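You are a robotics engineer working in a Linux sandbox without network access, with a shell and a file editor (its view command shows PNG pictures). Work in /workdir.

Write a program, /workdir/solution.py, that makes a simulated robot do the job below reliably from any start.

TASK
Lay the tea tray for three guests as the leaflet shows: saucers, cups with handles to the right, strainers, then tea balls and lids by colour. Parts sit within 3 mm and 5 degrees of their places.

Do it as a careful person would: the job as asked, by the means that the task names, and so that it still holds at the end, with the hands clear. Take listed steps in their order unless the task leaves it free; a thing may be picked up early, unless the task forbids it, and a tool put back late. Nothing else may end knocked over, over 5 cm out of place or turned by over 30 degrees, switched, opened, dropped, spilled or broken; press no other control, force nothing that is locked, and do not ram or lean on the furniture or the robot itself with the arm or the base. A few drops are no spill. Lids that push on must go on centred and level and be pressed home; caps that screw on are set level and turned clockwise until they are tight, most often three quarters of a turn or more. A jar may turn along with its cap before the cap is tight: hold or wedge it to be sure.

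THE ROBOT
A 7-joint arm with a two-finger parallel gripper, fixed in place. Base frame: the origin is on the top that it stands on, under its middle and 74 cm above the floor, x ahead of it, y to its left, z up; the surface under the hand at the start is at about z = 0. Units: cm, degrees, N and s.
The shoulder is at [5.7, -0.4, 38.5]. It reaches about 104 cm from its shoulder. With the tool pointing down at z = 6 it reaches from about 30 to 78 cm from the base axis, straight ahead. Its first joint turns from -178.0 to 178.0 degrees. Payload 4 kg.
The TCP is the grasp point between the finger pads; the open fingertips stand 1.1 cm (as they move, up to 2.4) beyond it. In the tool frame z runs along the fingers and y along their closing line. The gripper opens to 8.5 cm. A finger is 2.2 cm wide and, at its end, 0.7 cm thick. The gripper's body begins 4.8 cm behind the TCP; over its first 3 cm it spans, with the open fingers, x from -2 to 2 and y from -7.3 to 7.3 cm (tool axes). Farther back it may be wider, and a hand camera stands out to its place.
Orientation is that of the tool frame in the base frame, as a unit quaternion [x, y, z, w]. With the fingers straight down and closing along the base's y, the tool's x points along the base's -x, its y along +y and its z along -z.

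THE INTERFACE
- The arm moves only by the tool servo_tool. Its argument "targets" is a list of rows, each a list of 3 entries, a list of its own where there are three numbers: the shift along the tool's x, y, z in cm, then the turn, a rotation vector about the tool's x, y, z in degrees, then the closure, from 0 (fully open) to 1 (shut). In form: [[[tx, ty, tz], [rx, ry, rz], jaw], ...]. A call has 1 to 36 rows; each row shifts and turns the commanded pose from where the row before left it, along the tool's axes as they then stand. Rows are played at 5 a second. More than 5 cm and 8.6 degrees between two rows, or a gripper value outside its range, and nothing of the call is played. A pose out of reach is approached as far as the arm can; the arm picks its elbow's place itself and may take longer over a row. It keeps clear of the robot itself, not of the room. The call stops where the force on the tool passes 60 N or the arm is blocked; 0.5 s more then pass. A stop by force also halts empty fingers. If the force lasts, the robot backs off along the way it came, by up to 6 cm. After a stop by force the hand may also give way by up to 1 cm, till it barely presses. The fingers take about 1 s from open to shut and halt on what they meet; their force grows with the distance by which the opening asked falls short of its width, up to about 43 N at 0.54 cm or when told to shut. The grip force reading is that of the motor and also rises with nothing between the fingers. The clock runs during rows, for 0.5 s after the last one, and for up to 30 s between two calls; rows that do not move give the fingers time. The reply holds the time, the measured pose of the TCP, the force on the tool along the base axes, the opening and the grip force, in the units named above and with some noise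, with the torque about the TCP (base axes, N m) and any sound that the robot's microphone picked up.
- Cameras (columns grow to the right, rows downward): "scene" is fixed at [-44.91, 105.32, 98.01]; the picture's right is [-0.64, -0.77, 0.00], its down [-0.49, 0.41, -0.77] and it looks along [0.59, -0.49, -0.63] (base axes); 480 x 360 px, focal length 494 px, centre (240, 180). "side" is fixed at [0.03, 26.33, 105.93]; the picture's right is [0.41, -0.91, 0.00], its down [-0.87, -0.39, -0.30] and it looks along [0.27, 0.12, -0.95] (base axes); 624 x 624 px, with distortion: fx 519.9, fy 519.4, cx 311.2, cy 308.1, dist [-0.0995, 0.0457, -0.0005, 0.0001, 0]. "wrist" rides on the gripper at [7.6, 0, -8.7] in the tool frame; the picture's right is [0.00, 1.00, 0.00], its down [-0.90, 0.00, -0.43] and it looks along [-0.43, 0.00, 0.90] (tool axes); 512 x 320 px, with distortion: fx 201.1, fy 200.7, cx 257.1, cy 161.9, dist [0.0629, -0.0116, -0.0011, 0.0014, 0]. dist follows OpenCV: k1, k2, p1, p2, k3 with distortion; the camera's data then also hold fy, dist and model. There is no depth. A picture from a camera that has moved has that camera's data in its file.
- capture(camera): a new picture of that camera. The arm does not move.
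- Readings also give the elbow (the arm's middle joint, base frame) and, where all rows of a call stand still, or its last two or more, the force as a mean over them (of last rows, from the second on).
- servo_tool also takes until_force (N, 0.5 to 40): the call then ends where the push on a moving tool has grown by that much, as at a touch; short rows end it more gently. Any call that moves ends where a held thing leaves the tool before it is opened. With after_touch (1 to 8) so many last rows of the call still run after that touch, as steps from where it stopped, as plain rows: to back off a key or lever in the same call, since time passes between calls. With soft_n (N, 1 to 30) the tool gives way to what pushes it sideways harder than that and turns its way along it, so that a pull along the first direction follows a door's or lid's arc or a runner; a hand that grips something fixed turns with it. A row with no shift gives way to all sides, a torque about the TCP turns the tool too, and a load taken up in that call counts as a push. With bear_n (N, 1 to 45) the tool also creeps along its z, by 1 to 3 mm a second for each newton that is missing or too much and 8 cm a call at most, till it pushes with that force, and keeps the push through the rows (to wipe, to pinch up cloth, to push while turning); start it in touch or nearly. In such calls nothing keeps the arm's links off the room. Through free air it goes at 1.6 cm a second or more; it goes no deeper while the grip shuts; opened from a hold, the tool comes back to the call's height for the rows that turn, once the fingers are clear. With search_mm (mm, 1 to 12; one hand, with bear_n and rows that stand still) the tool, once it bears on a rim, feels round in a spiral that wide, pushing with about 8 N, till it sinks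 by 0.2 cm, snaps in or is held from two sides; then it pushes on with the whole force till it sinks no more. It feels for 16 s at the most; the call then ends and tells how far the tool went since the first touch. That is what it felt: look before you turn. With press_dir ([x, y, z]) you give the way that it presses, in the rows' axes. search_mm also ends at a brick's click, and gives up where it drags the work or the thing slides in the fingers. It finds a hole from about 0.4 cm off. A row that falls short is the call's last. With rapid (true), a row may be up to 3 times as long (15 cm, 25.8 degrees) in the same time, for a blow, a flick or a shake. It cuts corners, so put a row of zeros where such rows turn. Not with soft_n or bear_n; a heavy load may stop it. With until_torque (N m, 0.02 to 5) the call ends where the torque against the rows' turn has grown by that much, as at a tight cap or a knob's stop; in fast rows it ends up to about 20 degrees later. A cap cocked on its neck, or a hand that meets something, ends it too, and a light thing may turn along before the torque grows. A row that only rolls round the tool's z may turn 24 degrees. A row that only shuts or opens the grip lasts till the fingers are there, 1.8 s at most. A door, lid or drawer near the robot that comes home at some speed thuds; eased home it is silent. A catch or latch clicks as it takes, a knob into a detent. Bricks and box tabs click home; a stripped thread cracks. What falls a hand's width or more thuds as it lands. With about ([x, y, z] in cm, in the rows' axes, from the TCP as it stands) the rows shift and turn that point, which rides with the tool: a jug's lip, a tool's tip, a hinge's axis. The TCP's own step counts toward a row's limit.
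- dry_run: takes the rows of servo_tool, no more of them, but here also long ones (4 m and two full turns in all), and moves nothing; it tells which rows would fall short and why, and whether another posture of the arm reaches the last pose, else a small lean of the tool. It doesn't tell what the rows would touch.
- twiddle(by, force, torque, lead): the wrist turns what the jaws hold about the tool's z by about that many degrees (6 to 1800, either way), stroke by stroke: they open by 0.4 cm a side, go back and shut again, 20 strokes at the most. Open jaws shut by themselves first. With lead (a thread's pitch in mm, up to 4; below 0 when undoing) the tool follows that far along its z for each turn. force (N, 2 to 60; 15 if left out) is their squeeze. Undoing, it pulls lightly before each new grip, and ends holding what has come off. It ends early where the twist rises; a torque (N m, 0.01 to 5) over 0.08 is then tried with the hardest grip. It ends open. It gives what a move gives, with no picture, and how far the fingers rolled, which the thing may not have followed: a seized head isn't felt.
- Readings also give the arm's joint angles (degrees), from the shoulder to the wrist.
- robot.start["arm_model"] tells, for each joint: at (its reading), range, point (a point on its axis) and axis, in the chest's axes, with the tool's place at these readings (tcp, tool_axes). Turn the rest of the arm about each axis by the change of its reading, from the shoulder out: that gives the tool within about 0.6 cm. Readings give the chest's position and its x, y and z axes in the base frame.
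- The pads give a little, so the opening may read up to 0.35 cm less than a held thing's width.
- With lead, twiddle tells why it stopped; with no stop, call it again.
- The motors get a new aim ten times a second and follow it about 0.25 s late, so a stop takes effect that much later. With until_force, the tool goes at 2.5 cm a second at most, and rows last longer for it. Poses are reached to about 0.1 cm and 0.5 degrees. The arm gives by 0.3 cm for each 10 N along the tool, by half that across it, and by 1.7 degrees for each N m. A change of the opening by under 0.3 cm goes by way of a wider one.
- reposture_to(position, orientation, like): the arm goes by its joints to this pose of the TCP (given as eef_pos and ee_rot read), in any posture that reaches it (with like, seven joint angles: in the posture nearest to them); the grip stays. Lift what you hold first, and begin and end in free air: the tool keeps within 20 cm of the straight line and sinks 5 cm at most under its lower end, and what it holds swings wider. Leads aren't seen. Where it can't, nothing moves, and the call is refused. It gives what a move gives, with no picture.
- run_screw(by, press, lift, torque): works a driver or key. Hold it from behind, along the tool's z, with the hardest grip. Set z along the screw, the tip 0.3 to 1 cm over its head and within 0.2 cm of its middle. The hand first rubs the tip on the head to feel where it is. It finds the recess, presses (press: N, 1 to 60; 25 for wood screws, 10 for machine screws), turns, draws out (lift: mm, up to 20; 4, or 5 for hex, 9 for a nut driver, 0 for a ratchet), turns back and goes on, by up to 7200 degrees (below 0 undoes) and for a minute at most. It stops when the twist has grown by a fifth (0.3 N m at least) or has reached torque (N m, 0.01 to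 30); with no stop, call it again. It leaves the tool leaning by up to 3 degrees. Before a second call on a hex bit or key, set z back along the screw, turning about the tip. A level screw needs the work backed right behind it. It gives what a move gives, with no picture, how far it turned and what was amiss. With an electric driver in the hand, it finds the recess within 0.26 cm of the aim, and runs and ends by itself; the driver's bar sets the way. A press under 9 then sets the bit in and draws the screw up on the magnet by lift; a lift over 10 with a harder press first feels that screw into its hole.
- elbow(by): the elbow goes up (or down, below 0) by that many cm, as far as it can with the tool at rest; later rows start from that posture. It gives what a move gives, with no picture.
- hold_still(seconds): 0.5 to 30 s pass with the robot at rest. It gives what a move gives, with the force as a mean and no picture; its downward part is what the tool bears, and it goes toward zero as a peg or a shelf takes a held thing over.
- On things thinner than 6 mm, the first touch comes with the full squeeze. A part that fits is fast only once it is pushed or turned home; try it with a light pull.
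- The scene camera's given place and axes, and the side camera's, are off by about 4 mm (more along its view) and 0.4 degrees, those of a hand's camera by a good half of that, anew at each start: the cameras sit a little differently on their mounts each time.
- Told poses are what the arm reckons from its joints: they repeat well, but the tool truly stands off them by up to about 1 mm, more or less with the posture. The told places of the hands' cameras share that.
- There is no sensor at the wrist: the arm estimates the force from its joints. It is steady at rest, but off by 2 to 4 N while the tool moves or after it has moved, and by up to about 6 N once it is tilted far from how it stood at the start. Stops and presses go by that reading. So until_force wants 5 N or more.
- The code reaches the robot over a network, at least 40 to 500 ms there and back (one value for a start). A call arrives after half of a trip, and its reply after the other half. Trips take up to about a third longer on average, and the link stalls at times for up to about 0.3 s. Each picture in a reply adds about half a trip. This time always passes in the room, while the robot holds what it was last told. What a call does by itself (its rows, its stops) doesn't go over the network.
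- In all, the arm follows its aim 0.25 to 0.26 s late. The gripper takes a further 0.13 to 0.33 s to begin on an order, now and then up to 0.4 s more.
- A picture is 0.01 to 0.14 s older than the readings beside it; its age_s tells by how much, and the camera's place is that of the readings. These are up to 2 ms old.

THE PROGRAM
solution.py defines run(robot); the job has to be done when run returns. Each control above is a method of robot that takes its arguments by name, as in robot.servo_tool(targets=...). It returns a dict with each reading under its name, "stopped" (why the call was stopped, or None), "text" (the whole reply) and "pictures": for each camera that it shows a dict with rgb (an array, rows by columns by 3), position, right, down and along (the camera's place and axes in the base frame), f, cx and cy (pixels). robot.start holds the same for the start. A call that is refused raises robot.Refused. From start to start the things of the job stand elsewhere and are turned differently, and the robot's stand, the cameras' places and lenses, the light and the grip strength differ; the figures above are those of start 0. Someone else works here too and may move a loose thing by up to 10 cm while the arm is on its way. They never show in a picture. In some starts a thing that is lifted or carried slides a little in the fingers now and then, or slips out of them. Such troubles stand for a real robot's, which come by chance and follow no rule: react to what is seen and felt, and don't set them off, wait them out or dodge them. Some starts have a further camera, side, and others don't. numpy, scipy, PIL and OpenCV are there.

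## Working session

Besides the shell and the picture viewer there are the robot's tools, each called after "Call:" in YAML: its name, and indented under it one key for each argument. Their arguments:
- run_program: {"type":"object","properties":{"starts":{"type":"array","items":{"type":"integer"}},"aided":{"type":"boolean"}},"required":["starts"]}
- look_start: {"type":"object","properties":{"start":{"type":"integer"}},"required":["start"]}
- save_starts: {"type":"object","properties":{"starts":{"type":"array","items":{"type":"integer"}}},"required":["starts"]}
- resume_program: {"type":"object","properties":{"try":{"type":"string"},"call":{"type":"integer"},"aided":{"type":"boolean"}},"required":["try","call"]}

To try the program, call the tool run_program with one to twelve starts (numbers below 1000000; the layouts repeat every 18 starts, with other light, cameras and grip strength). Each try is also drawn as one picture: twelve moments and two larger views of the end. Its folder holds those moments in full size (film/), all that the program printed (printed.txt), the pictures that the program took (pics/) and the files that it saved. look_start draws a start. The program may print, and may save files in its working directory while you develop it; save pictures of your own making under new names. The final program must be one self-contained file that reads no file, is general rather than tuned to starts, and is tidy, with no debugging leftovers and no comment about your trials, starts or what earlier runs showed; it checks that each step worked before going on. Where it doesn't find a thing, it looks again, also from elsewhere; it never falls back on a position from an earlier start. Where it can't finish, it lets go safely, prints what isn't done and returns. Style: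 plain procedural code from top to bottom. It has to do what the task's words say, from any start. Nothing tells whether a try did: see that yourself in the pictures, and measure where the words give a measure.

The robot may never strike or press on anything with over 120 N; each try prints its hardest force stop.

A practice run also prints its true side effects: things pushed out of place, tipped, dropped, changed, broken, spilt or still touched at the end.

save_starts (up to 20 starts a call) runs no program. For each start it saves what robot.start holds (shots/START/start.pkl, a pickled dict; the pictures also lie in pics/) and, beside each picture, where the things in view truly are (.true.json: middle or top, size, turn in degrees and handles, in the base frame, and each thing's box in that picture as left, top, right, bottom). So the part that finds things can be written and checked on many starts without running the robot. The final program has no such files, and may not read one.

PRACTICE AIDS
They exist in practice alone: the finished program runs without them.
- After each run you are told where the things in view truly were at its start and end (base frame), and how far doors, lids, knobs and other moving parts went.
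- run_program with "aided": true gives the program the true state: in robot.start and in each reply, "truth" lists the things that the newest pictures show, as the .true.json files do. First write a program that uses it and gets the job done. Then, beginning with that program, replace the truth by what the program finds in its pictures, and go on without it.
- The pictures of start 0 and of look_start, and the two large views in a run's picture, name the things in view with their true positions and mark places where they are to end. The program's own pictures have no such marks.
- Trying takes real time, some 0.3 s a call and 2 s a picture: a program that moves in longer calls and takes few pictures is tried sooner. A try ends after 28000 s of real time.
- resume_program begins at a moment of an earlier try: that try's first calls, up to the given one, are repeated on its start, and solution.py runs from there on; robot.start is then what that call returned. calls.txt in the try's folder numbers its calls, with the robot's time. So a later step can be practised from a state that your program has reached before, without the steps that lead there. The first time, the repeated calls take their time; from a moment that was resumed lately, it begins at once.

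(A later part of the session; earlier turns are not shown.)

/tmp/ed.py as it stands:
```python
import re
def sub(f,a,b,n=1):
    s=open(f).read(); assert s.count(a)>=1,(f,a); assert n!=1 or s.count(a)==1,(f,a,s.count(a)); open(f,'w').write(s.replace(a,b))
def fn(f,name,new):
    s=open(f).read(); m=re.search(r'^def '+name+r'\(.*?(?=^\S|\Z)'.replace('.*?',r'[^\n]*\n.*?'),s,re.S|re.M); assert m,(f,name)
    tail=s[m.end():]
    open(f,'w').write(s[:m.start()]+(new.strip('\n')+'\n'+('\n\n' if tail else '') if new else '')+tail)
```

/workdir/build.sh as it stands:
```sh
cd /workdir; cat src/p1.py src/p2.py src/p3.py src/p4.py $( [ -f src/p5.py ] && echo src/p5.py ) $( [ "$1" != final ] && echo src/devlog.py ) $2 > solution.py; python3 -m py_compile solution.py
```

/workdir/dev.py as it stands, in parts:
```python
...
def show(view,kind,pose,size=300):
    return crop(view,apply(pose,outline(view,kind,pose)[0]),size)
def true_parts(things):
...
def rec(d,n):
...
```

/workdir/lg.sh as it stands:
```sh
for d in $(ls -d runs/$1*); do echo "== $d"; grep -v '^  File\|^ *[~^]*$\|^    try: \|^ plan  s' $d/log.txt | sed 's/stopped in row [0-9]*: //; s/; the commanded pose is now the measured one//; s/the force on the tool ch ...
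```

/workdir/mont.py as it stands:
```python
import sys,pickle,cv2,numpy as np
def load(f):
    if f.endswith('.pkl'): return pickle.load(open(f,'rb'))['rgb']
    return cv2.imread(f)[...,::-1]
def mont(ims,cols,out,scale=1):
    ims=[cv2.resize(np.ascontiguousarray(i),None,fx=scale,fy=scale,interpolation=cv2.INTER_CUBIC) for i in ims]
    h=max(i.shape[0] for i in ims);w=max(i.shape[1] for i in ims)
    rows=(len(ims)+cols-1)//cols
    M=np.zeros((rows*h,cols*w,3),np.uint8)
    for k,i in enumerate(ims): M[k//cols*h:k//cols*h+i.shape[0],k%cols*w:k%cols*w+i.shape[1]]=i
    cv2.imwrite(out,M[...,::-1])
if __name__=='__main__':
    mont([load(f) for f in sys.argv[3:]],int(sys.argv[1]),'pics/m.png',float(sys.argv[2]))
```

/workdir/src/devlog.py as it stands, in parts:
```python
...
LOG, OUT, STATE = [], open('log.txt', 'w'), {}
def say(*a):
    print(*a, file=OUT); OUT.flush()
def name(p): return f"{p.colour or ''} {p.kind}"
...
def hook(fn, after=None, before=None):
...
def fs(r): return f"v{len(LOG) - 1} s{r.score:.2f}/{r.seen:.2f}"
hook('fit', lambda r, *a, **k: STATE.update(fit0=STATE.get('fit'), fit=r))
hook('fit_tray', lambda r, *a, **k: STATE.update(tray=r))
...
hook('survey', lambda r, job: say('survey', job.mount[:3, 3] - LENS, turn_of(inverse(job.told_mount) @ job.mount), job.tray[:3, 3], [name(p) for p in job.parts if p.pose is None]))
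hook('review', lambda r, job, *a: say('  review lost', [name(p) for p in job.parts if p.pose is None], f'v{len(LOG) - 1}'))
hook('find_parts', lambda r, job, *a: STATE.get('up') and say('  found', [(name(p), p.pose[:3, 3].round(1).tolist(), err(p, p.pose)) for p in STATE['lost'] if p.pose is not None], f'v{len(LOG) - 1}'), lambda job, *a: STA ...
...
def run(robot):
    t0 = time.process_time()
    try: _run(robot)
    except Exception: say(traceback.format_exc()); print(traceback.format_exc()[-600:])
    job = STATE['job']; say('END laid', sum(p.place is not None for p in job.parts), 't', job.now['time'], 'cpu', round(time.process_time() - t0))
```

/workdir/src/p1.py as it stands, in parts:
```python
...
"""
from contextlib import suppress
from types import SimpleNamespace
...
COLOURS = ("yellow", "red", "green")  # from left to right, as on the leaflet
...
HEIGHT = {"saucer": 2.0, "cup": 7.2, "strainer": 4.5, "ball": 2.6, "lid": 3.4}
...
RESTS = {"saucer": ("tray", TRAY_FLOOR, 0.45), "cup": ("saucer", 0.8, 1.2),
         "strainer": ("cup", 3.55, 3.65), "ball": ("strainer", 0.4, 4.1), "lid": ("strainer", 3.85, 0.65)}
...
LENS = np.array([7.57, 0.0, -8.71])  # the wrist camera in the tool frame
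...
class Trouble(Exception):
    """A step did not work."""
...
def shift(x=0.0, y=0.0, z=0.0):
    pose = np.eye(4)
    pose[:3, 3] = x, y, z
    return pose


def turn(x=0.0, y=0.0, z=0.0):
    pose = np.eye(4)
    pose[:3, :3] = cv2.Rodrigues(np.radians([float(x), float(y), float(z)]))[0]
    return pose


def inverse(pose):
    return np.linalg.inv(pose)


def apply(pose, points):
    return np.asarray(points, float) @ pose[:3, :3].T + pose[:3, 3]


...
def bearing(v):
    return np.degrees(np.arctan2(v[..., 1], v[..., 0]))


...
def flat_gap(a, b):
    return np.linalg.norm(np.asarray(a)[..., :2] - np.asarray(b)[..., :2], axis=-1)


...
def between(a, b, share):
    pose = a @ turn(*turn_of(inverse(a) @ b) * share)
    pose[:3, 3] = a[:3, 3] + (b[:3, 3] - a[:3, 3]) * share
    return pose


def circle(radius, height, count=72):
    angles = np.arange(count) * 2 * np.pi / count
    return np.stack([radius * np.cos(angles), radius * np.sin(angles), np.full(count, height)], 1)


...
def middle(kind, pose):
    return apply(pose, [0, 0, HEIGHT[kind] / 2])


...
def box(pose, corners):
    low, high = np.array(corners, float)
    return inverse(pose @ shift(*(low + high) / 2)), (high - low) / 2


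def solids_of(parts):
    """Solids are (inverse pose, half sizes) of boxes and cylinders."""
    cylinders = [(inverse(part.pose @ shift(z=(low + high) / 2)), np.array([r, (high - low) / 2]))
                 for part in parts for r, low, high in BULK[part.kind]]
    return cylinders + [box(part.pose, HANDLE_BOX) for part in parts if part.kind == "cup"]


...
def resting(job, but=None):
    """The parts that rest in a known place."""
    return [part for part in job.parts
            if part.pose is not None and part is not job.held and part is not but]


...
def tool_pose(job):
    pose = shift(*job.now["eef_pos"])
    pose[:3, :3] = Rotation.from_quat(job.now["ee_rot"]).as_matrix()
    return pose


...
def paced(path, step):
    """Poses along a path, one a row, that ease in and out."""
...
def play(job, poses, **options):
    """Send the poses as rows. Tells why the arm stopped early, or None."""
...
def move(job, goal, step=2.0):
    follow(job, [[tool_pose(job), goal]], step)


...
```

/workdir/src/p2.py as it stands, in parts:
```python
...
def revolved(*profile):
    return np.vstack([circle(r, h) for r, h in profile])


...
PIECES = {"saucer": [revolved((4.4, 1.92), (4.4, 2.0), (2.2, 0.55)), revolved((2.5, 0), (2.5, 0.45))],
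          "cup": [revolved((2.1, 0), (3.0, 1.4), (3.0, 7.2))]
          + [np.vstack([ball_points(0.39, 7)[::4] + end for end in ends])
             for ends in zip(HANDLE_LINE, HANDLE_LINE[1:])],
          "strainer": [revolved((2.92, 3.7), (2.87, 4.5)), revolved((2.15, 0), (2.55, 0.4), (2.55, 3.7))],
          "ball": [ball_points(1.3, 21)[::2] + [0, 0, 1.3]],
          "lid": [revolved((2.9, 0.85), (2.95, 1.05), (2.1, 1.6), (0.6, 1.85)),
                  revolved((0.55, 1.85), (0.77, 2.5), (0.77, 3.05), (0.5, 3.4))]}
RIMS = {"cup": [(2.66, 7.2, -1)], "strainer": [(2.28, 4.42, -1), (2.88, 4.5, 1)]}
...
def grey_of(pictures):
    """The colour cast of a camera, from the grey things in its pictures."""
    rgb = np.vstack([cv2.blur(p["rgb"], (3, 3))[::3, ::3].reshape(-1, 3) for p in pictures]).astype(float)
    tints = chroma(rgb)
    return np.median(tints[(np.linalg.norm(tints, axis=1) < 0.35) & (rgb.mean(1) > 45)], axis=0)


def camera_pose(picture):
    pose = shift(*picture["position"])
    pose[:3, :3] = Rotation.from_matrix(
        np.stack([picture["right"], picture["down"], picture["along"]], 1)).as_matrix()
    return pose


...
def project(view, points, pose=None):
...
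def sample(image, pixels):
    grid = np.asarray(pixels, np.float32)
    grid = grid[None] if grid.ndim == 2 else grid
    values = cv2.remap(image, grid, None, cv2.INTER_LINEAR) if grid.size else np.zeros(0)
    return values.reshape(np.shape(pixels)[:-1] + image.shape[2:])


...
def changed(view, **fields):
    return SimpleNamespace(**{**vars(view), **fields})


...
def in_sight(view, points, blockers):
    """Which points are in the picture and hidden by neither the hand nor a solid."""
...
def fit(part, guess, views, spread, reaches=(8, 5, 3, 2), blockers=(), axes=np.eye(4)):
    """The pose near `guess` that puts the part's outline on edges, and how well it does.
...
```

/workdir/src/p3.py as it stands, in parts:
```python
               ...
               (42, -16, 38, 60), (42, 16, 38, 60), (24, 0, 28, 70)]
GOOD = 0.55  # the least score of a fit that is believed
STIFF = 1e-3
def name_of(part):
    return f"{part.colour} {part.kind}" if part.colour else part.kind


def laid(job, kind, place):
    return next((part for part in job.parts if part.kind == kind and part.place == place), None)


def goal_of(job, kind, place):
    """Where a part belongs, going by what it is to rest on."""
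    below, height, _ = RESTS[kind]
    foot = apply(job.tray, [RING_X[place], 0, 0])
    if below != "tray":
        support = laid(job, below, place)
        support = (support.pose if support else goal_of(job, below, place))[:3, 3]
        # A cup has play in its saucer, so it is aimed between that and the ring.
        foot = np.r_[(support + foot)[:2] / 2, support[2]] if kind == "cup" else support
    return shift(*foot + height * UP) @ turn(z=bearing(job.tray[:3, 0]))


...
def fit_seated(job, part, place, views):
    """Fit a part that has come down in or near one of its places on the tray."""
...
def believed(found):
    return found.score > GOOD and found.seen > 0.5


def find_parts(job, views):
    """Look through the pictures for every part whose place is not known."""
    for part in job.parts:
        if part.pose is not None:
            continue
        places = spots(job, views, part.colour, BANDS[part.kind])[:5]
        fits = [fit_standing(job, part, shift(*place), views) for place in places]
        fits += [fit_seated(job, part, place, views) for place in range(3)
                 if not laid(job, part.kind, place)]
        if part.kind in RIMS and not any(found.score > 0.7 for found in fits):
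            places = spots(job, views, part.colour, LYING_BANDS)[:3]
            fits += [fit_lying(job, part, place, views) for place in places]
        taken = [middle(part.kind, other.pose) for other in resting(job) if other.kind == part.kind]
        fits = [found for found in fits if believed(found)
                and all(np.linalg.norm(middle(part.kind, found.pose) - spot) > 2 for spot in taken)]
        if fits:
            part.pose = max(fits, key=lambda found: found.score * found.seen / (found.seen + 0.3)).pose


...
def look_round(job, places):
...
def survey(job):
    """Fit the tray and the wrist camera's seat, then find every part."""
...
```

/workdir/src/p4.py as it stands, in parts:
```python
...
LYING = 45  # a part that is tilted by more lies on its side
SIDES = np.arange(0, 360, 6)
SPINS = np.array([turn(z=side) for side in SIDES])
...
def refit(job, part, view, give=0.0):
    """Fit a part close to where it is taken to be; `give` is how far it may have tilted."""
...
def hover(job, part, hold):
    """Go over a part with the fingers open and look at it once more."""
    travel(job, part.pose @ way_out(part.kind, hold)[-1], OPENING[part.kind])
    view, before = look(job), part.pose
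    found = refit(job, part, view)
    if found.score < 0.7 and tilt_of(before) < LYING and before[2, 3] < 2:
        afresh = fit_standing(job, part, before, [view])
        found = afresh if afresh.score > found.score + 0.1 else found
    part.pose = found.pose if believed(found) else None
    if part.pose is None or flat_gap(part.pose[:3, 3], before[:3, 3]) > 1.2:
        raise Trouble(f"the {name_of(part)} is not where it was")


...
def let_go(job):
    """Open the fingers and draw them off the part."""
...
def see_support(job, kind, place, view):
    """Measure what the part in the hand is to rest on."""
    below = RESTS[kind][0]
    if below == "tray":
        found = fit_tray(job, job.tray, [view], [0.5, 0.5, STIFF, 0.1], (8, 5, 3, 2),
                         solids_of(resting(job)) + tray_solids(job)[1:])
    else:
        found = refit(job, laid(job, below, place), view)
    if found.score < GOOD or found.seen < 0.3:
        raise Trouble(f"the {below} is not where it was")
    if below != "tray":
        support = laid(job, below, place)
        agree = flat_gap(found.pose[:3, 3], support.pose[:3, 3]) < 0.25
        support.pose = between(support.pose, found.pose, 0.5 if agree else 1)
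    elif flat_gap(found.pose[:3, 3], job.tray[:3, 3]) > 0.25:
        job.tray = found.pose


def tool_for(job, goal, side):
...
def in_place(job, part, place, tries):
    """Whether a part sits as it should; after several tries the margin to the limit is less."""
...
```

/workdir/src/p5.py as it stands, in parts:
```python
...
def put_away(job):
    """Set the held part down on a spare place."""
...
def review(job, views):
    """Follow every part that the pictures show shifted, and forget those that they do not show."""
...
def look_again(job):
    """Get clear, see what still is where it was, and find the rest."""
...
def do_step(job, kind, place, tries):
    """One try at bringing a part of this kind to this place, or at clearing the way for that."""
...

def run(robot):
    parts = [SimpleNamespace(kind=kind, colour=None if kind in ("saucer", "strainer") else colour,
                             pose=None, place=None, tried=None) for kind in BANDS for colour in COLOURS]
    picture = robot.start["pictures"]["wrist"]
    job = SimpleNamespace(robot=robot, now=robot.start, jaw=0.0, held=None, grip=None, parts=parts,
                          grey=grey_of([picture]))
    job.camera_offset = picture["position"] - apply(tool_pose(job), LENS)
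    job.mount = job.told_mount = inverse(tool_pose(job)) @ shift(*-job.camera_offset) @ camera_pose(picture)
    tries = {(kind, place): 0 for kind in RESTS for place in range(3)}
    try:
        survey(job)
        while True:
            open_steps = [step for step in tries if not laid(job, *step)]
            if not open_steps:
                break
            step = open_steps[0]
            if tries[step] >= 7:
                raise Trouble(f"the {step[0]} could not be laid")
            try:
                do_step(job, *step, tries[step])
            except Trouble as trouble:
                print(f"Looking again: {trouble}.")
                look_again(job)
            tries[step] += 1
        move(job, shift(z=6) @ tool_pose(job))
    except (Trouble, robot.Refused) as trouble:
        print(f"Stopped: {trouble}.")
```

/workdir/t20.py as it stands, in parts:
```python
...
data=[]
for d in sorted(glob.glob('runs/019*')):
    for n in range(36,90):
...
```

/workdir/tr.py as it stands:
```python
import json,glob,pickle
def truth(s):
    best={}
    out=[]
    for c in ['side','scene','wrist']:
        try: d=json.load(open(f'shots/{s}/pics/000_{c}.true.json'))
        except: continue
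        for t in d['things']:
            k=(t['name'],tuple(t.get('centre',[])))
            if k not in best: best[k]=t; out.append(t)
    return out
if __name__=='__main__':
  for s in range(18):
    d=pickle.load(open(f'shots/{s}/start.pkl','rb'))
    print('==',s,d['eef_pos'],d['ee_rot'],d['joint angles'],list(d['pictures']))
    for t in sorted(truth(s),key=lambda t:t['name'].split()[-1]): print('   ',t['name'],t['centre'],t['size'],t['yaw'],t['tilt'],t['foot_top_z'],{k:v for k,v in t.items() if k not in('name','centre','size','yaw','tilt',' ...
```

View /workdir/pics/m.png

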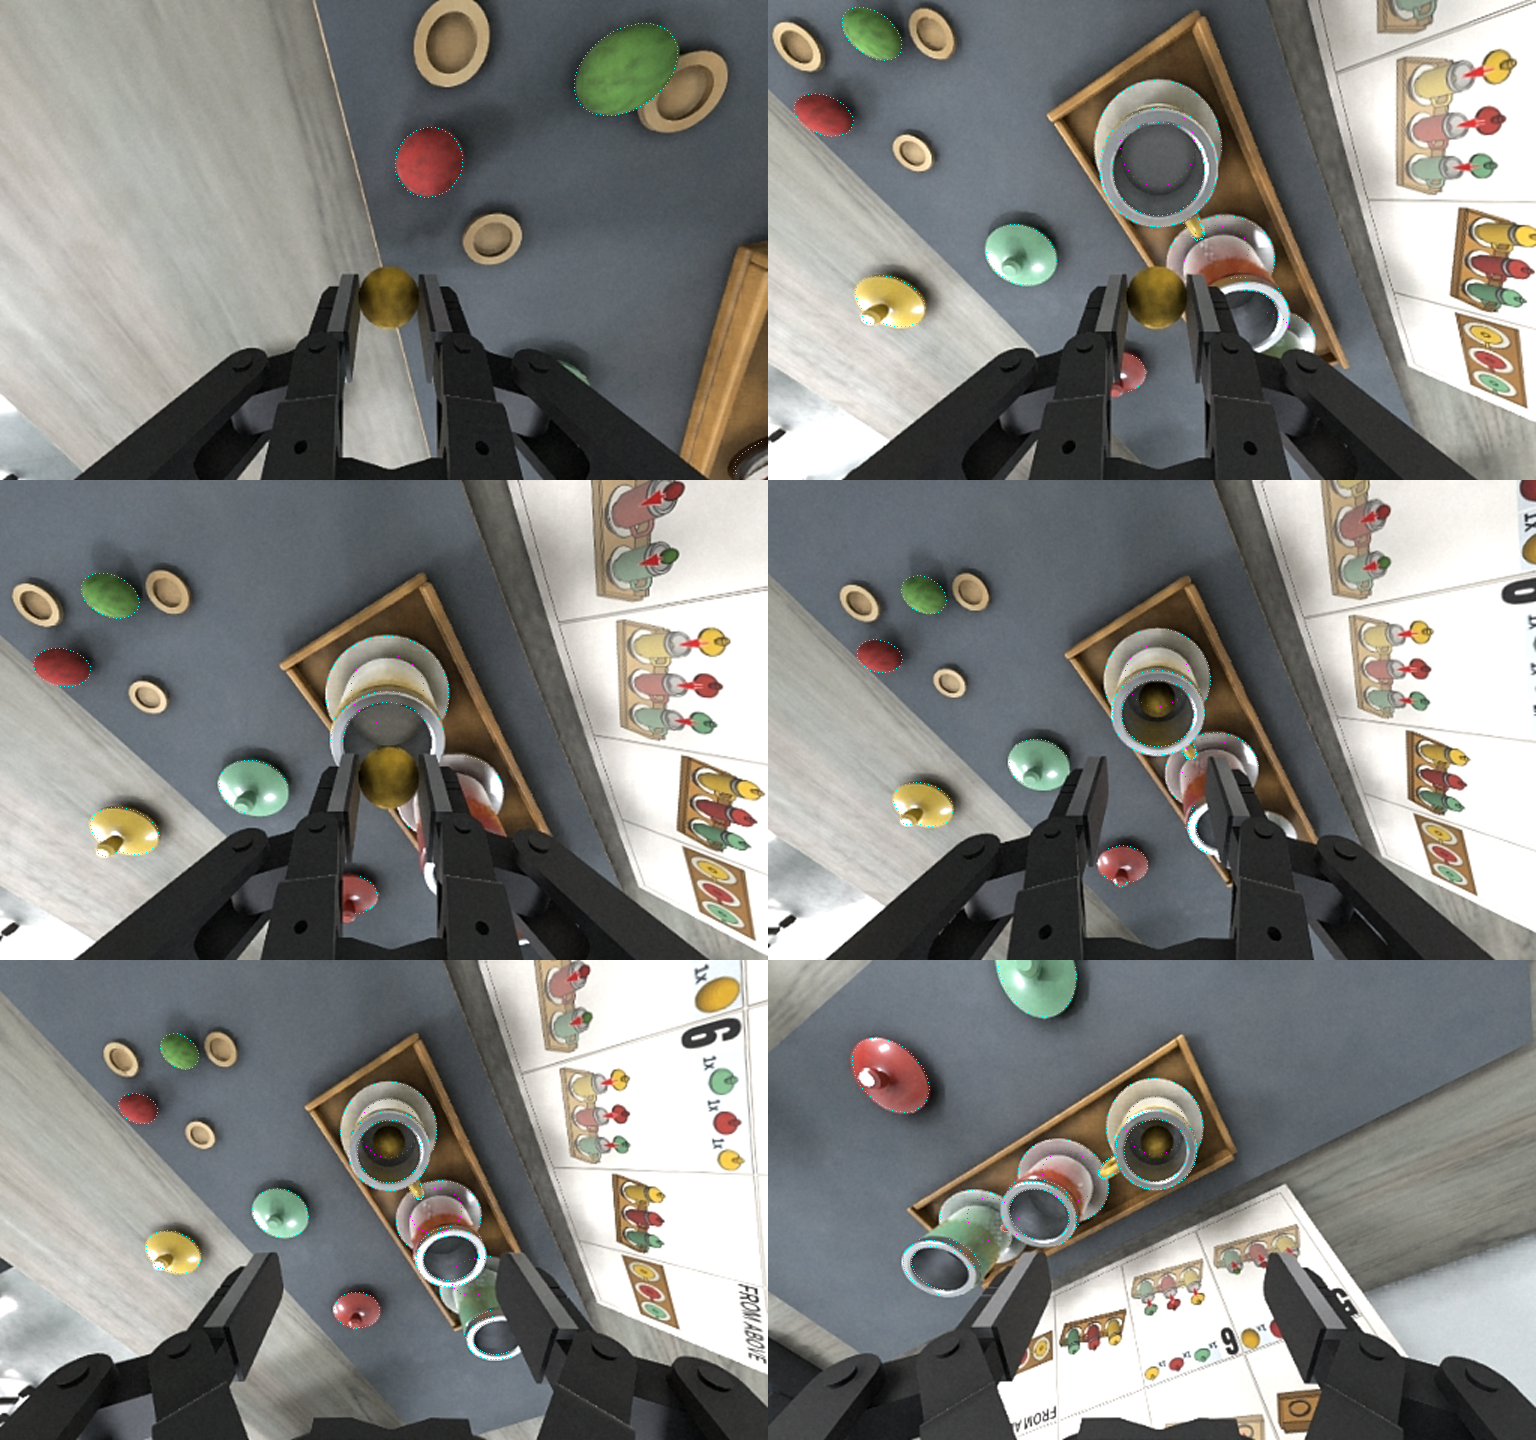

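```bash
cd /workdir; cat > /tmp/e9.py <<'E'
exec(open('/tmp/ed.py').read())
fn('src/p3.py','blockers_for','''
def blockers_for(job, part, pose):
    """The solids that may hide a part at this pose. A ball shows through the mouth of what it lies in."""
    solids = []
    for other in resting(job, part):
        gap = flat_gap(other.pose[:3, 3], pose[:3, 3])
        if part.kind == "ball" and other.kind in RIMS and gap < 2:
            wall = (RIMS[other.kind][0][0] + 0.1, -1.2, 0), (3.2, 1.2, HEIGHT[other.kind])
            solids += [box(other.pose @ turn(z=angle), wall) for angle in range(0, 360, 45)]
        elif gap < 16:
            solids += solids_of([other])
    return solids
''')
E
python3 /tmp/e9.py; cat > t18.py <<'E'
exec(open('dev.py').read())
ims=[]
for n in (3,4,5,6,7,8,21,22):
    job,v=rec('runs/020_start3',n);job.held=None
    p=[p for p in job.parts if p.kind=='ball' and p.colour=='yellow'][0];p.pose=goal_of(job,'ball',0)
    r=refit(job,p,v,2);r2=fit_seated(job,p,0,[v]);pts=apply(p.pose,np.vstack([circle(.6,1.3,8),[[0,0,1.3]]]))
    ok=in_sight(v,pts,blockers_for(job,p,p.pose))
    print(n,'%.2f/%.2f %.2f/%.2f'%(r.score,r.seen,r2.score,r2.seen),r.pose[:3,3]-p.pose[:3,3],ok.mean(),sample(v.tones['yellow'],project(v,pts)),sample(v.rgb,project(v,pts)).mean(0))
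E
python3 t18.py
```

```text
3 0.00/1.00 0.00/1.00 [0. 0. 0.] 1.0 [0. 0. 0. 0. 0. 0. 0. 0. 0.] [69.79 71.69 71.59]
4 0.00/0.50 0.00/0.50 [0. 0. 0.] 1.0 [0. 0. 0. 0. 0. 0. 0. 0. 0.] [75.42 73.65 68.66]
5 0.94/0.90 0.95/0.90 [-0.01  0.08 -0.  ] 1.0 [1. 1. 1. 1. 1. 1. 1. 1. 1.] [57.66 46.65 17.91]
6 0.84/1.00 0.87/1.00 [ 0.02  0.09 -0.  ] 1.0 [1. 1. 1. 1. 1. 1. 1. 1. 1.] [67.4  55.07 22.47]
7 0.85/1.00 0.87/1.00 [ 0.01  0.06 -0.  ] 1.0 [1. 1. 1. 1. 1. 1. 1. 1. 1.] [73.34 59.51 24.89]
8 0.82/0.73 0.80/0.77 [ 0.03  0.1  -0.  ] 1.0 [1. 1. 1. 1. 1. 1. 1. 1. 1.] [56.38 45.49 17.67]
21 0.00/0.00 0.00/0.00 [0. 0. 0.] 0.0 [0. 0. 0. 0. 0. 0. 0. 1. 0.] [13.03 10.32  3.23]
22 0.00/0.00 0.00/0.00 [0. 0. 0.] 0.0 [0. 0. 0. 0. 0. 0. 0. 0. 0.] [0. 0. 0.]
```

```bash
cd /workdir; cat > /tmp/e9.py <<'E'
exec(open('/tmp/ed.py').read())
sub('src/p3.py','''        taken = [middle(part.kind, other.pose) for other in resting(job) if other.kind == part.kind]
''','''        taken = part.refuted + [middle(part.kind, other.pose) for other in resting(job)
                                if other.kind == part.kind]
''')
sub('src/p4.py','''    part.pose = found.pose if believed(found) else None
    if part.pose is None or flat_gap(part.pose[:3, 3], before[:3, 3]) > 1.2:
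''','''    part.pose = found.pose if believed(found) else None
    part.refuted = [middle(part.kind, before)] if found.score < 0.3 and found.seen > 0.5 else []
    if part.pose is None or flat_gap(part.pose[:3, 3], before[:3, 3]) > 1.2:
''')
sub('src/p5.py','place=None, tried=None)','place=None, tried=None, refuted=[])')
E
python3 /tmp/e9.py; python3 resume.py 019_start3 52
```

```text
call 169
```

Call:
resume_program:
  try: "019_start3"
  call: 169
  aided: true

```text
start 3: the program ran to its end; ended at 487 s after 103 calls; force stops 0; side effects: none; picture: runs/021_start3/film.png
truly, at the start (base frame, cm): bamboo tea tray middle [37.8, 40.0, 2.4], turned -90.0 degrees; saucer middle [41.8, 75.0, 1.9], turned -90.0 degrees; yellow tea cup middle [30.9, 1.1, 4.5], turned -74.0 degrees; tea strainer middle [32.3, 12.0, 3.2], turned 133.0 degrees; yellow tea ball middle [16.2, 58.4, 2.2], turned -178.0 degrees; yellow cup lid middle [8.2, 50.3, 1.7], turned -105.0 degrees; saucer middle [31.0, 75.4, 1.9], turned 83.0 degrees; red tea cup middle [42.3, 16.2, 4.5], turned -90.0 degrees; tea strainer middle [22.3, 19.0, 3.2], turned -90.0 degrees; red tea ball middle [18.9, 63.3, 2.2], turned 81.0 degrees; red cup lid middle [22.5, 32.4, 2.6], turned 175.0 degrees; saucer middle [40.3, 63.5, 1.9], turned -90.0 degrees; green tea cup middle [46.8, 5.5, 4.5], turned 138.0 degrees; tea strainer middle [21.3, 9.5, 3.2], turned -90.0 degrees; green tea ball middle [25.6, 64.8, 2.2], turned 95.0 degrees; green cup lid middle [22.8, 48.4, 2.6], turned -120.0 degrees
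truly, at the end (base frame, cm): bamboo tea tray middle [37.8, 40.0, 2.4], turned -90.0 degrees; saucer middle [37.6, 29.6, 2.5], turned -156.0 degrees; yellow tea cup middle [37.7, 49.2, 5.9], turned -88.0 degrees; tea strainer middle [37.6, 50.4, 8.1], turned 169.0 degrees; yellow tea ball middle [37.6, 50.5, 7.6], turned 164.0 degrees; yellow cup lid middle [37.5, 50.3, 11.4], turned -135.0 degrees; saucer middle [37.6, 40.0, 2.5], turned 12.0 degrees; red tea cup middle [37.6, 38.7, 5.9], turned -89.0 degrees; tea strainer middle [37.5, 39.9, 8.1], turned -84.0 degrees; red tea ball middle [37.5, 40.0, 7.6], turned 57.0 degrees; red cup lid middle [37.4, 39.8, 11.4], turned 163.0 degrees; saucer middle [37.6, 50.4, 2.5], turned -156.0 degrees; green tea cup middle [37.5, 28.3, 5.9], turned -90.0 degrees; tea strainer middle [37.4, 29.5, 8.1], turned -91.0 degrees; green tea ball middle [37.5, 29.7, 7.6], turned 65.0 degrees; green cup lid middle [37.4, 29.4, 11.4], turned -150.0 degrees
```

```bash
cd /workdir; sh lg.sh 021 | cut -c1-170 | head -70
```

```text
== runs/021_start3
 refit strainer v0 s0.85/1.00 d [ 0.01 -0.02 0.03] err [0.05 0.03 0.06] tilt 0.0/0
 INPLACE strainer [-0.1 -0.03 0.03] tilt 0.0 
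HOVER yellow ball [16.2 58.4 1. ] polar [80. 59. 4. -2. -0. -0.] t 324.7
 refit yellow ball v1 s0.99/1.00 d [ 0.04 0.01 -0. ] err [ 0.06 -0.04 0.11] tilt 0.0/0
 held v2 s0.98/1.00 0.98 d [-0.04 0.01 0.17] [-0. -0. -0.] err [ 0.03 -0.09 0. ] tilt 0.6/1 gap 2.55 1.7
 held v3 s0.91/1.00 0.91 d [-0.01 0.01 0.01] [0. 0. 0.] err [ 0.01 -0.16 -0.06] tilt 0.2/1 gap 2.55 1.4
 refit strainer v3 s0.89/1.00 d [-0.03 -0.05 0.04] err [-0.02 -0.07 0.06] tilt 0.0/0
 held v4 s0.94/1.00 0.94 d [-0. -0.01 0.01] [-0. 0. 0.] err [-0.06 -0.1 -0.1 ] tilt 0.3/0 gap 2.55 1.1
 refit yellow ball v5 s0.86/1.00 d [ 0. 0.03 -0. ] err [-0. -0.11 -0.01] tilt 0.0/1
 INPLACE yellow ball [ 0. 0.03 -0. ] tilt 0.0 
HOVER red ball [18.9 63.3 1. ] polar [78. 65. 4. -0. -0. -0.] t 350.0
 refit red ball v6 s0.99/1.00 d [ 0.02 0.01 -0. ] err [ 0.05 -0.03 0.11] tilt 0.0/0
 held v7 s0.99/1.00 0.99 d [-0.07 0.02 0.21] [ 0. -0. 0.] err [ 0.05 -0.09 -0.09] tilt 0.2/4 gap 2.55 1.7
 held v8 s0.95/1.00 0.95 d [-0.02 0.01 0.02] [ 0. -0. -0.] err [-0.08 -0.15 -0.11] tilt 0.3/5 gap 2.55 1.6
 refit strainer v8 s0.86/1.00 d [-0.01 0.01 0.03] err [ 0.01 -0.07 0.06] tilt 0.0/0
 held v9 s0.98/1.00 0.98 d [ 0. -0.01 0.01] [ 0. -0. -0.] err [-0.05 -0.19 -0.12] tilt 0.3/4 gap 2.55 1.2
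 refit red ball v10 s0.84/0.83 d [ 0.04 0.1 -0. ] err [ 0.05 -0.07 -0.01] tilt 0.0/4
 INPLACE red ball [ 0.04 0.1 -0. ] tilt 0.0 
HOVER green ball [25.6 64.8 1. ] polar [73. 68. 4. -1. -0. 0.] t 376.0
 refit green ball v11 s0.98/1.00 d [ 0.03 -0.01 -0. ] err [ 0.06 -0.04 0.11] tilt 0.0/0
 held v12 s0.98/1.00 0.98 d [-0.08 0.02 0.24] [-0. -0. 0.] err [-0.02 -0.16 -0.12] tilt 0.5/1 gap 2.55 1.6
 held v13 s0.97/1.00 0.97 d [ 0. 0. -0.02] [0. 0. 0.] err [-0.07 -0.11 -0.12] tilt 0.2/1 gap 2.55 1.6
 refit strainer v13 s0.88/1.00 d [0. 0. 0.02] err [0.05 0.03 0.06] tilt 0.0/0
 held v14 s0.95/1.00 0.95 d [-0.03 0. 0.06] [-0. -0. 0.] err [-0.03 -0.18 -0.1 ] tilt 0.4/1 gap 2.55 1.8
 refit green ball v15 s0.93/0.80 d [0.06 0.15 0. ] err [ 0.01 -0.12 -0. ] tilt 0.0/1
 INPLACE green ball [0.06 0.15 0. ] tilt 0.0 
HOVER yellow lid [ 8.2 50.3 0. ] polar [87. 50. 4. 3. 0. -0.] t 402.1
 refit yellow lid v16 s0.87/1.00 d [0.04 0.04 0.06] err [0.08 0.08 0.06] tilt 0.0/0
 held v17 s0.99/0.66 0.99 d [ 0.12 0. -0.19] [ 0. -0. 0.] err [0.11 0.16 0.28] tilt 0.5/0 gap 1.51 20.5
 held v18 s0.93/0.66 0.97 d [ 0.02 0.02 -0.02] [ 0. -0. 0.] err [0.12 0.14 0.28] tilt 0.1/0 gap 1.51 21.1
 refit strainer v18 s0.73/1.00 d [-0.06 -0.03 0.02] err [-0.06 -0.07 0.06] tilt 0.0/0
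 held v19 s0.94/0.66 0.96 d [-0.01 0. 0. ] [ 0. -0. 0.] err [0.17 0.1 0.33] tilt 0.0/0 gap 1.51 21.0
 touch 0.23 [-0.1, -0.7, 0.4] [58. 59. 14. 2. 0. -0.]
 refit yellow lid v20 s0.92/1.00 d [-0.13 -0.16 0.2 ] err [0.15 0.08 0.25] tilt 1.7/0
 INPLACE yellow lid [-0.02 -0.06 0.2 ] tilt 1.7 
HOVER red lid [22.5 32.4 0.9] polar [63. 36. 5. 3. 0. 0.] t 430.8
 refit red lid v21 s0.82/1.00 d [0.1 0.05 0.05] err [0.09 0.02 0.05] tilt 0.0/0
 held v22 s0.95/0.65 0.95 d [ 0.12 0.02 -0.16] [ 0. -0. -0.] err [0.14 0.15 0.24] tilt 0.1/0 gap 1.57 20.5
 held v23 s0.91/0.65 0.94 d [ 0.04 0. -0.04] [ 0. -0. -0.] err [0.18 0.11 0.3 ] tilt 0.1/0 gap 1.57 21.0
 refit strainer v23 s0.78/1.00 d [-0.02 0.01 0.04] err [-0.01 -0.06 0.09] tilt 0.0/0
 held v24 s0.92/0.66 0.96 d [ 0.03 -0.01 -0.01] [-0. -0. 0.] err [0.16 0.15 0.26] tilt 0.1/0 gap 1.57 20.6
 touch 0.21 [-0.1, -1.4, 1.1] [52. 51. 14. 3. 0. 0.]
 refit red lid v25 s0.78/1.00 d [-0.03 -0.08 0.22] err [0.21 0.16 0.28] tilt 3.1/0
 INPLACE red lid [0. 0.03 0.21] tilt 3.1 
HOVER green lid [22.8 48.4 0.9] polar [71. 51. 5. 1. 0. 0.] t 458.0
 refit green lid v26 s0.82/1.00 d [0.05 0.03 0.06] err [0.08 0.03 0.06] tilt 0.0/0
 held v27 s0.96/0.64 0.97 d [ 0.12 0.02 -0.19] [ 0. -0. -0.] err [0.08 0.15 0.22] tilt 0.5/1 gap 1.57 20.9
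 held v28 s0.94/0.64 0.94 d [ 0. -0. -0.01] [ 0. -0. 0.] err [0.11 0.05 0.2 ] tilt 0.2/0 gap 1.57 20.7
 refit strainer v28 s0.81/1.00 d [0. 0. 0.07] err [0.06 0.03 0.11] tilt 0.0/0
 held v29 s0.95/0.64 0.96 d [ 0.04 -0. -0.03] [ 0. -0. -0.] err [0.22 0.08 0.3 ] tilt 0.3/0 gap 1.57 20.4
 touch 0.16 [-0.8, -0.7, 0.0] [43. 43. 14. -1. -0. -0.]
 refit green lid v30 s0.85/1.00 d [-0.11 -0.08 0.18] err [0.07 0.09 0.26] tilt 1.6/0
 INPLACE green lid [-0.08 -0.04 0.18] tilt 1.6 
END laid 15 t 487.4 cpu 5
```

```bash
cd /workdir; cat > t18.py <<'E'
exec(open('dev.py').read())
ims=[]
for d,n,c in (('021_start3',16,'yellow'),('021_start3',17,'yellow'),('021_start3',22,'red'),('021_start3',27,'green'),('021_start3',25,'red'),('021_start3',30,'green')):
    job,v=rec('runs/'+d,n);u=v.unloaded
    T=pickle.load(open(f'runs/{d}/v{n:03d}.pkl','rb'))['truth'];q=[q for q in true_parts(T) if q.kind=='lid' and q.colour==c][0]
    print(q.t)
    ims.append(show(u,'lid',q.pose,500))
mont(ims,3,'pics/m.png')
E
python3 t18.py
```

```text
{'name': 'yellow cup lid', 'centre': [8.2, 50.3, 1.7], 'size': [6.0, 6.0, 3.4], 'yaw': -105.0, 'tilt': 0, 'foot_top_z': [0.0, 3.4]}
{'name': 'yellow cup lid', 'centre': [8.2, 50.3, 2.9], 'size': [6.0, 6.0, 3.4], 'yaw': -105.0, 'tilt': 0, 'foot_top_z': [1.2, 4.6]}
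{'name': 'red cup lid', 'centre': [22.6, 32.3, 4.0], 'size': [6.0, 6.0, 3.4], 'yaw': 175.0, 'tilt': 0, 'foot_top_z': [2.3, 5.7]}
{'name': 'green cup lid', 'centre': [22.9, 48.3, 4.1], 'size': [6.0, 6.0, 3.4], 'yaw': -119.0, 'tilt': 1, 'foot_top_z': [2.4, 5.8]}
{'name': 'red cup lid', 'centre': [37.4, 39.8, 11.4], 'size': [6.0, 6.0, 3.4], 'yaw': 163.0, 'tilt': 0, 'foot_top_z': [9.7, 13.1]}
{'name': 'green cup lid', 'centre': [37.4, 29.4, 11.4], 'size': [6.0, 6.0, 3.4], 'yaw': -150.0, 'tilt': 0, 'foot_top_z': [9.7, 13.1]}
```

View /workdir/pics/m.png

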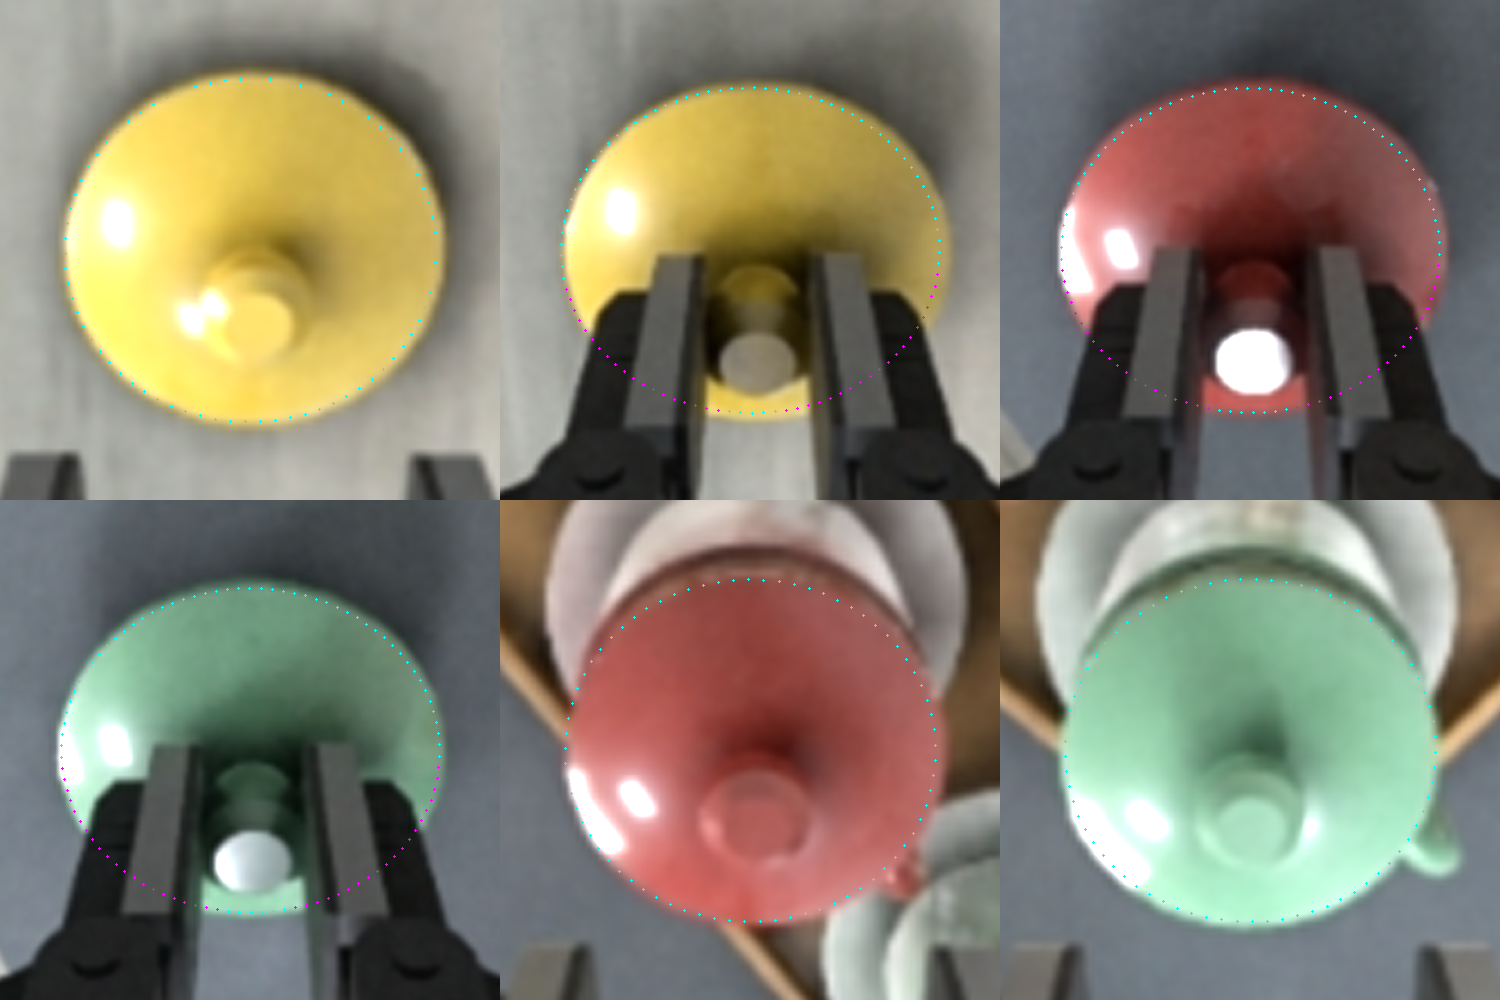

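```bash
cd /workdir; cat > t21.py <<'E'
exec(open('dev.py').read())
data=[]
for d,ns in [('runs/021_start3',range(0,31))]+[(d,range(0,70,2)) for d in sorted(glob.glob('runs/019*'))]:
    for n in ns:
        if n<8 and '019' in d: continue
        job,v=rec(d,n);T=pickle.load(open(f'{d}/v{n:03d}.pkl','rb'))['truth']
        for q in true_parts(T):
            if q.kind!='lid' or q.tilt>1: continue
            p=[p for p in job.parts if p.kind=='lid' and p.colour==q.colour][0]
            if np.linalg.norm(v.pose[:3,3]-middle('lid',q.pose))>24: continue
            h=p is job.held;u=v.unloaded if h else v
            r=fit(p,q.pose,[u],[.5,.5,STIFF,STIFF,STIFF,STIFF],(6,3,2),() if h else blockers_for(job,p,q.pose))
            if r.seen>(.5 if h else .97): data.append((p,r.pose,changed(u,picture=None,unloaded=None,tones={p.colour:u.tones[p.colour]}),h,q.pose))
print(len(data),sum(d[3] for d in data))
def build(x):
    PIECES['lid']=[revolved((x[0],x[1]),(x[2],x[3]),(x[4],x[5]),(0.6,1.85)),revolved((0.55, 1.85), (0.77, 2.5), (0.77, 3.05), (0.5, 3.4))]
def obj(x,free=False):
    build(x)
    rs=[fit(p,g,[u],[.5,.5,.4 if free else STIFF,STIFF,STIFF,STIFF],(4,3,2) if free else (2,)) for p,g,u,h,_ in data]
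    if free:
        for H in (0,1):
            e=[apply(turn(z=-bearing(u.pose[:3,3]-g[:3,3])),r.pose[:3,3]-g0[:3,3]) for r,(p,g,u,h,g0) in zip(rs,data) if h==H]
            print(H,np.mean(e,0),np.std(e,0),np.mean([r.score for r in rs]).round(3))
    return np.average([r.score for r in rs],weights=[1+2*d[3] for d in data])
x=np.array([2.9,.85,2.95,1.05,2.1,1.6]);best=obj(x);obj(x,True)
for step in (.06,.03,.02):
    for dd in [np.array([1,0,1,0,0,0])]+list(np.eye(6)*[1,2,1,2,2,2]):
        for s in (1,-1):
            imp=False
            while True:
                f=obj(x+s*step*dd)
                if f>best+3e-4: best,x,imp=f,x+s*step*dd,True
                else: break
            if imp: break
    print(step,best,x.round(2).tolist());obj(x,True)
for x in ([3,.65,3,1.05,2.1,1.6],[3,.7,3.02,1.0,2.1,1.6],[3.03,.75,3.03,1.0,2.1,1.6]): print(x,obj(x));obj(x,True)
E
time python3 t21.py
```

```text
20 9
0 [ 0.21 -0.04  0.38] [0.06 0.03 0.09] 0.913
1 [ 0.18 -0.07  0.26] [0.03 0.03 0.03] 0.913
0.06 0.9235895140502988 [2.96, 0.73, 3.01, 1.05, 2.1, 1.6]
0 [-0.01 -0.04  0.04] [0.12 0.03 0.1 ] 0.922
1 [ 0.   -0.07  0.02] [0.03 0.03 0.03] 0.922
0.03 0.9244553062029411 [2.93, 0.67, 3.01, 1.05, 2.1, 1.6]
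0 [ 0.   -0.04  0.05] [0.13 0.03 0.1 ] 0.919
1 [ 0.01 -0.07  0.03] [0.03 0.03 0.03] 0.919
0.02 0.9244553062029411 [2.93, 0.67, 3.01, 1.05, 2.1, 1.6]
0 [ 0.   -0.04  0.05] [0.13 0.03 0.1 ] 0.919
1 [ 0.01 -0.07  0.03] [0.03 0.03 0.03] 0.919
[3, 0.65, 3, 1.05, 2.1, 1.6] 0.8374306261272825
0 [-0.09 -0.04 -0.02] [0.17 0.04 0.12] 0.906
1 [-0.07 -0.07 -0.02] [0.02 0.03 0.04] 0.906
[3, 0.7, 3.02, 1.0, 2.1, 1.6] 0.8599547007805629
0 [-0.07 -0.04 -0.01] [0.14 0.03 0.1 ] 0.924
1 [-0.05 -0.07  0.01] [0.02 0.03 0.03] 0.924
[3.03, 0.75, 3.03, 1.0, 2.1, 1.6] 0.8329339893604002
0 [-0.1  -0.04 -0.06] [0.15 0.04 0.11] 0.919
1 [-0.09 -0.07 -0.05] [0.02 0.03 0.03] 0.919
real	0m7.567s
user	0m7.462s
sys	0m0.183s
```

```bash
cd /workdir; cat > /tmp/e10.py <<'E'
exec(open('/tmp/ed.py').read())
sub('src/p2.py','revolved((2.9, 0.85), (2.95, 1.05), (2.1, 1.6), (0.6, 1.85))','revolved((2.95, 0.7), (3.01, 1.05), (2.1, 1.6), (0.6, 1.85))')
sub('src/p3.py','''        # A cup has play in its saucer, so it is aimed between that and the ring.
        foot = np.r_[(support + foot)[:2] / 2, support[2]] if kind == "cup" else support
''','''        # Each part has a little play in its support, which is used to get back over the ring.
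        foot = support + np.clip((foot - support) * [0.5, 0.5, 0], -0.06, 0.06)
''')
sub('src/p4.py','''        support.pose = between(support.pose, found.pose, 0.5 if agree else 1)
''','''        support.pose = between(support.pose, found.pose, 0.5 if agree else 1)
        if not in_place(job, support, place, MOST_TRIES):
            support.place = None
            raise Trouble(f"the {name_of(support)} has shifted")
''')
sub('src/p4.py','SIDES = np.arange(0, 360, 6)','MOST_TRIES = 8\nSIDES = np.arange(0, 360, 6)')
s=open('src/p5.py').read()
s=s[:s.index('def run(robot):')]+'''def next_step(job, tries):
    """The first step in the leaflet's order that is still to be done and can be."""
    for index, kind in enumerate(RESTS):
        for place in range(3):
            ready = all(laid(job, earlier, place) for earlier in list(RESTS)[:index])
            if ready and not laid(job, kind, place) and tries[kind, place] < MOST_TRIES:
                return kind, place
    return None


def lay_all(job):
    """Do step after step, look again after any trouble, and end with a look at the whole tray."""
    tries, troubled, checked = Counter(), False, False
    for _ in range(100):
        step = next_step(job, tries)
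        try:
            if troubled:
                troubled = False
                look_again(job)
            elif step:
                tries[step] += 1
                checked = False
                do_step(job, *step, tries[step] - 1)
            elif checked or job.held:
                return
            else:
                checked = True
                views = look_round(job, LAST_VIEWS)
                review(job, views)
                find_parts(job, views)
        except (Trouble, job.robot.Refused) as trouble:
            print(f"Looking again: {trouble}.")
            troubled = step is not None


def finish(job):
    """Set down what is still held, take the hand clear and tell what is not done."""
    with suppress(Trouble, job.robot.Refused):
        if job.held:
            put_away(job)
    with suppress(Trouble, job.robot.Refused):
        if job.held:
            play(job, paced([tool_pose(job), shift(z=-tool_pose(job)[2, 3]) @ tool_pose(job)], 0.4),
                 until_force=6)
        if job.held:
            let_go(job)
        move(job, shift(z=5) @ tool_pose(job))
    missing = [f"{kind} for the {COLOURS[place]} guest" for kind in RESTS for place in range(3)
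               if not laid(job, kind, place)]
    print(f"Not done: {', '.join(missing)}." if missing else "The tray is laid.")


def run(robot):
    parts = [SimpleNamespace(kind=kind, colour=None if kind in ("saucer", "strainer") else colour,
                             pose=None, place=None, tried=None, refuted=[])
             for kind in BANDS for colour in COLOURS]
    picture = robot.start["pictures"]["wrist"]
    job = SimpleNamespace(robot=robot, now=robot.start, jaw=0.0, held=None, grip=None, parts=parts,
                          grey=grey_of([picture]))
    job.camera_offset = picture["position"] - apply(tool_pose(job), LENS)
    job.mount = job.told_mount = inverse(tool_pose(job)) @ shift(*-job.camera_offset) @ camera_pose(picture)
    try:
        survey(job)
        lay_all(job)
    except (Trouble, robot.Refused) as trouble:
        print(f"Stopped: {trouble}.")
    finish(job)
'''
open('src/p5.py','w').write(s)
sub('src/p1.py','from contextlib import suppress','from collections import Counter\nfrom contextlib import suppress')
sub('src/p3.py','GOOD = 0.55','LAST_VIEWS = [(-5, 0, 30, 170), (5, 0, 30, 10)]\nGOOD = 0.55')
sub('src/devlog.py',"hook('review', lambda r, job, *a: say('  review lost', [name(p) for p in job.parts if p.pose is None], f'v{len(LOG) - 1}'))",
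"""hook('review', lambda r, job, *a: say('  review lost', [name(p) for p in job.parts if p.pose is None], f'v{len(LOG) - 1}', ' '.join(f'{k[:2]}{f.score:.2f}/{f.seen:.1f}' for k, f in STATE['fits'] if f.seen > .6 and f.score < .7)), lambda *a: STATE.update(fits=[]))""")
sub('src/devlog.py',"STATE.update(fit0=STATE.get('fit'), fit=r))","(STATE.update(fit0=STATE.get('fit'), fit=r), STATE.setdefault('fits', []).append((a[0].kind, r))))")
s=open('src/devlog.py').read()
s=s.replace("    job = STATE['job']; say(","""    job = STATE['job']; pickle.dump(STATE['truth'], open('end.pkl', 'wb')); say(""")
open('src/devlog.py','w').write(s)
E
python3 /tmp/e10.py; sh build.sh dev; cat > res.py <<'E'
# final errors from the last truth of each run
import sys,glob,pickle,numpy as np,os
from tr import truth
np.set_printoptions(precision=2,suppress=True,linewidth=200)
for d in sorted(glob.glob('runs/'+sys.argv[1]+'*')):
    T={}
    fs=sorted(glob.glob(d+'/v*.pkl'))[-2:]
    L=[t for f in fs for t in pickle.load(open(f,'rb'))['truth'] or []]
    tr=[t for t in L if 'tray' in t['name']]
    if not tr: print(d,'no truth');continue
    tr=tr[-1];a=np.radians(tr['yaw']);R=np.array([[np.cos(a),np.sin(a)],[-np.sin(a),np.cos(a)]]);out={}
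    for t in L:
        k=t['name'].split()[-1]
        if k not in('saucer','cup','strainer','lid','ball'): continue
        c=np.array(t['centre'][:2])
        if k=='cup': c=c-1.25*np.array([np.cos(np.radians(t['yaw'])),np.sin(np.radians(t['yaw']))])
        l=R@(c-tr['centre'][:2])+[0,.18];i=int(np.clip(round(l[0]/10.4),-1,1));l[0]-=i*10.4
        out[k,i]='%.2f'%np.hypot(*l)+('(%+d)'%(t['yaw']-tr['yaw']) if k=='cup' else '')+('T%d'%t['tilt'] if t['tilt']>1 and k!='ball' else '')
    log=open(d+'/log.txt').read()
    print(d[5:],' | '.join(k[:2]+' '+' '.join(out.get((k,i),'-') for i in(-1,0,1)) for k in('saucer','cup','strainer','ball','lid')),'|',log.strip().split('\n')[-1][4:],'!!',log.count('!!'))
E
python3 res.py 021
```

```text
021_start3 sa 0.02 0.02 0.02 | cu 0.06(+2) 0.07(+1) 0.13(+0) | st 0.02 0.16 0.24 | ba 0.10 0.12 0.16 | li 0.16 0.30 0.30 | laid 15 t 487.4 cpu 5 !! 0
```

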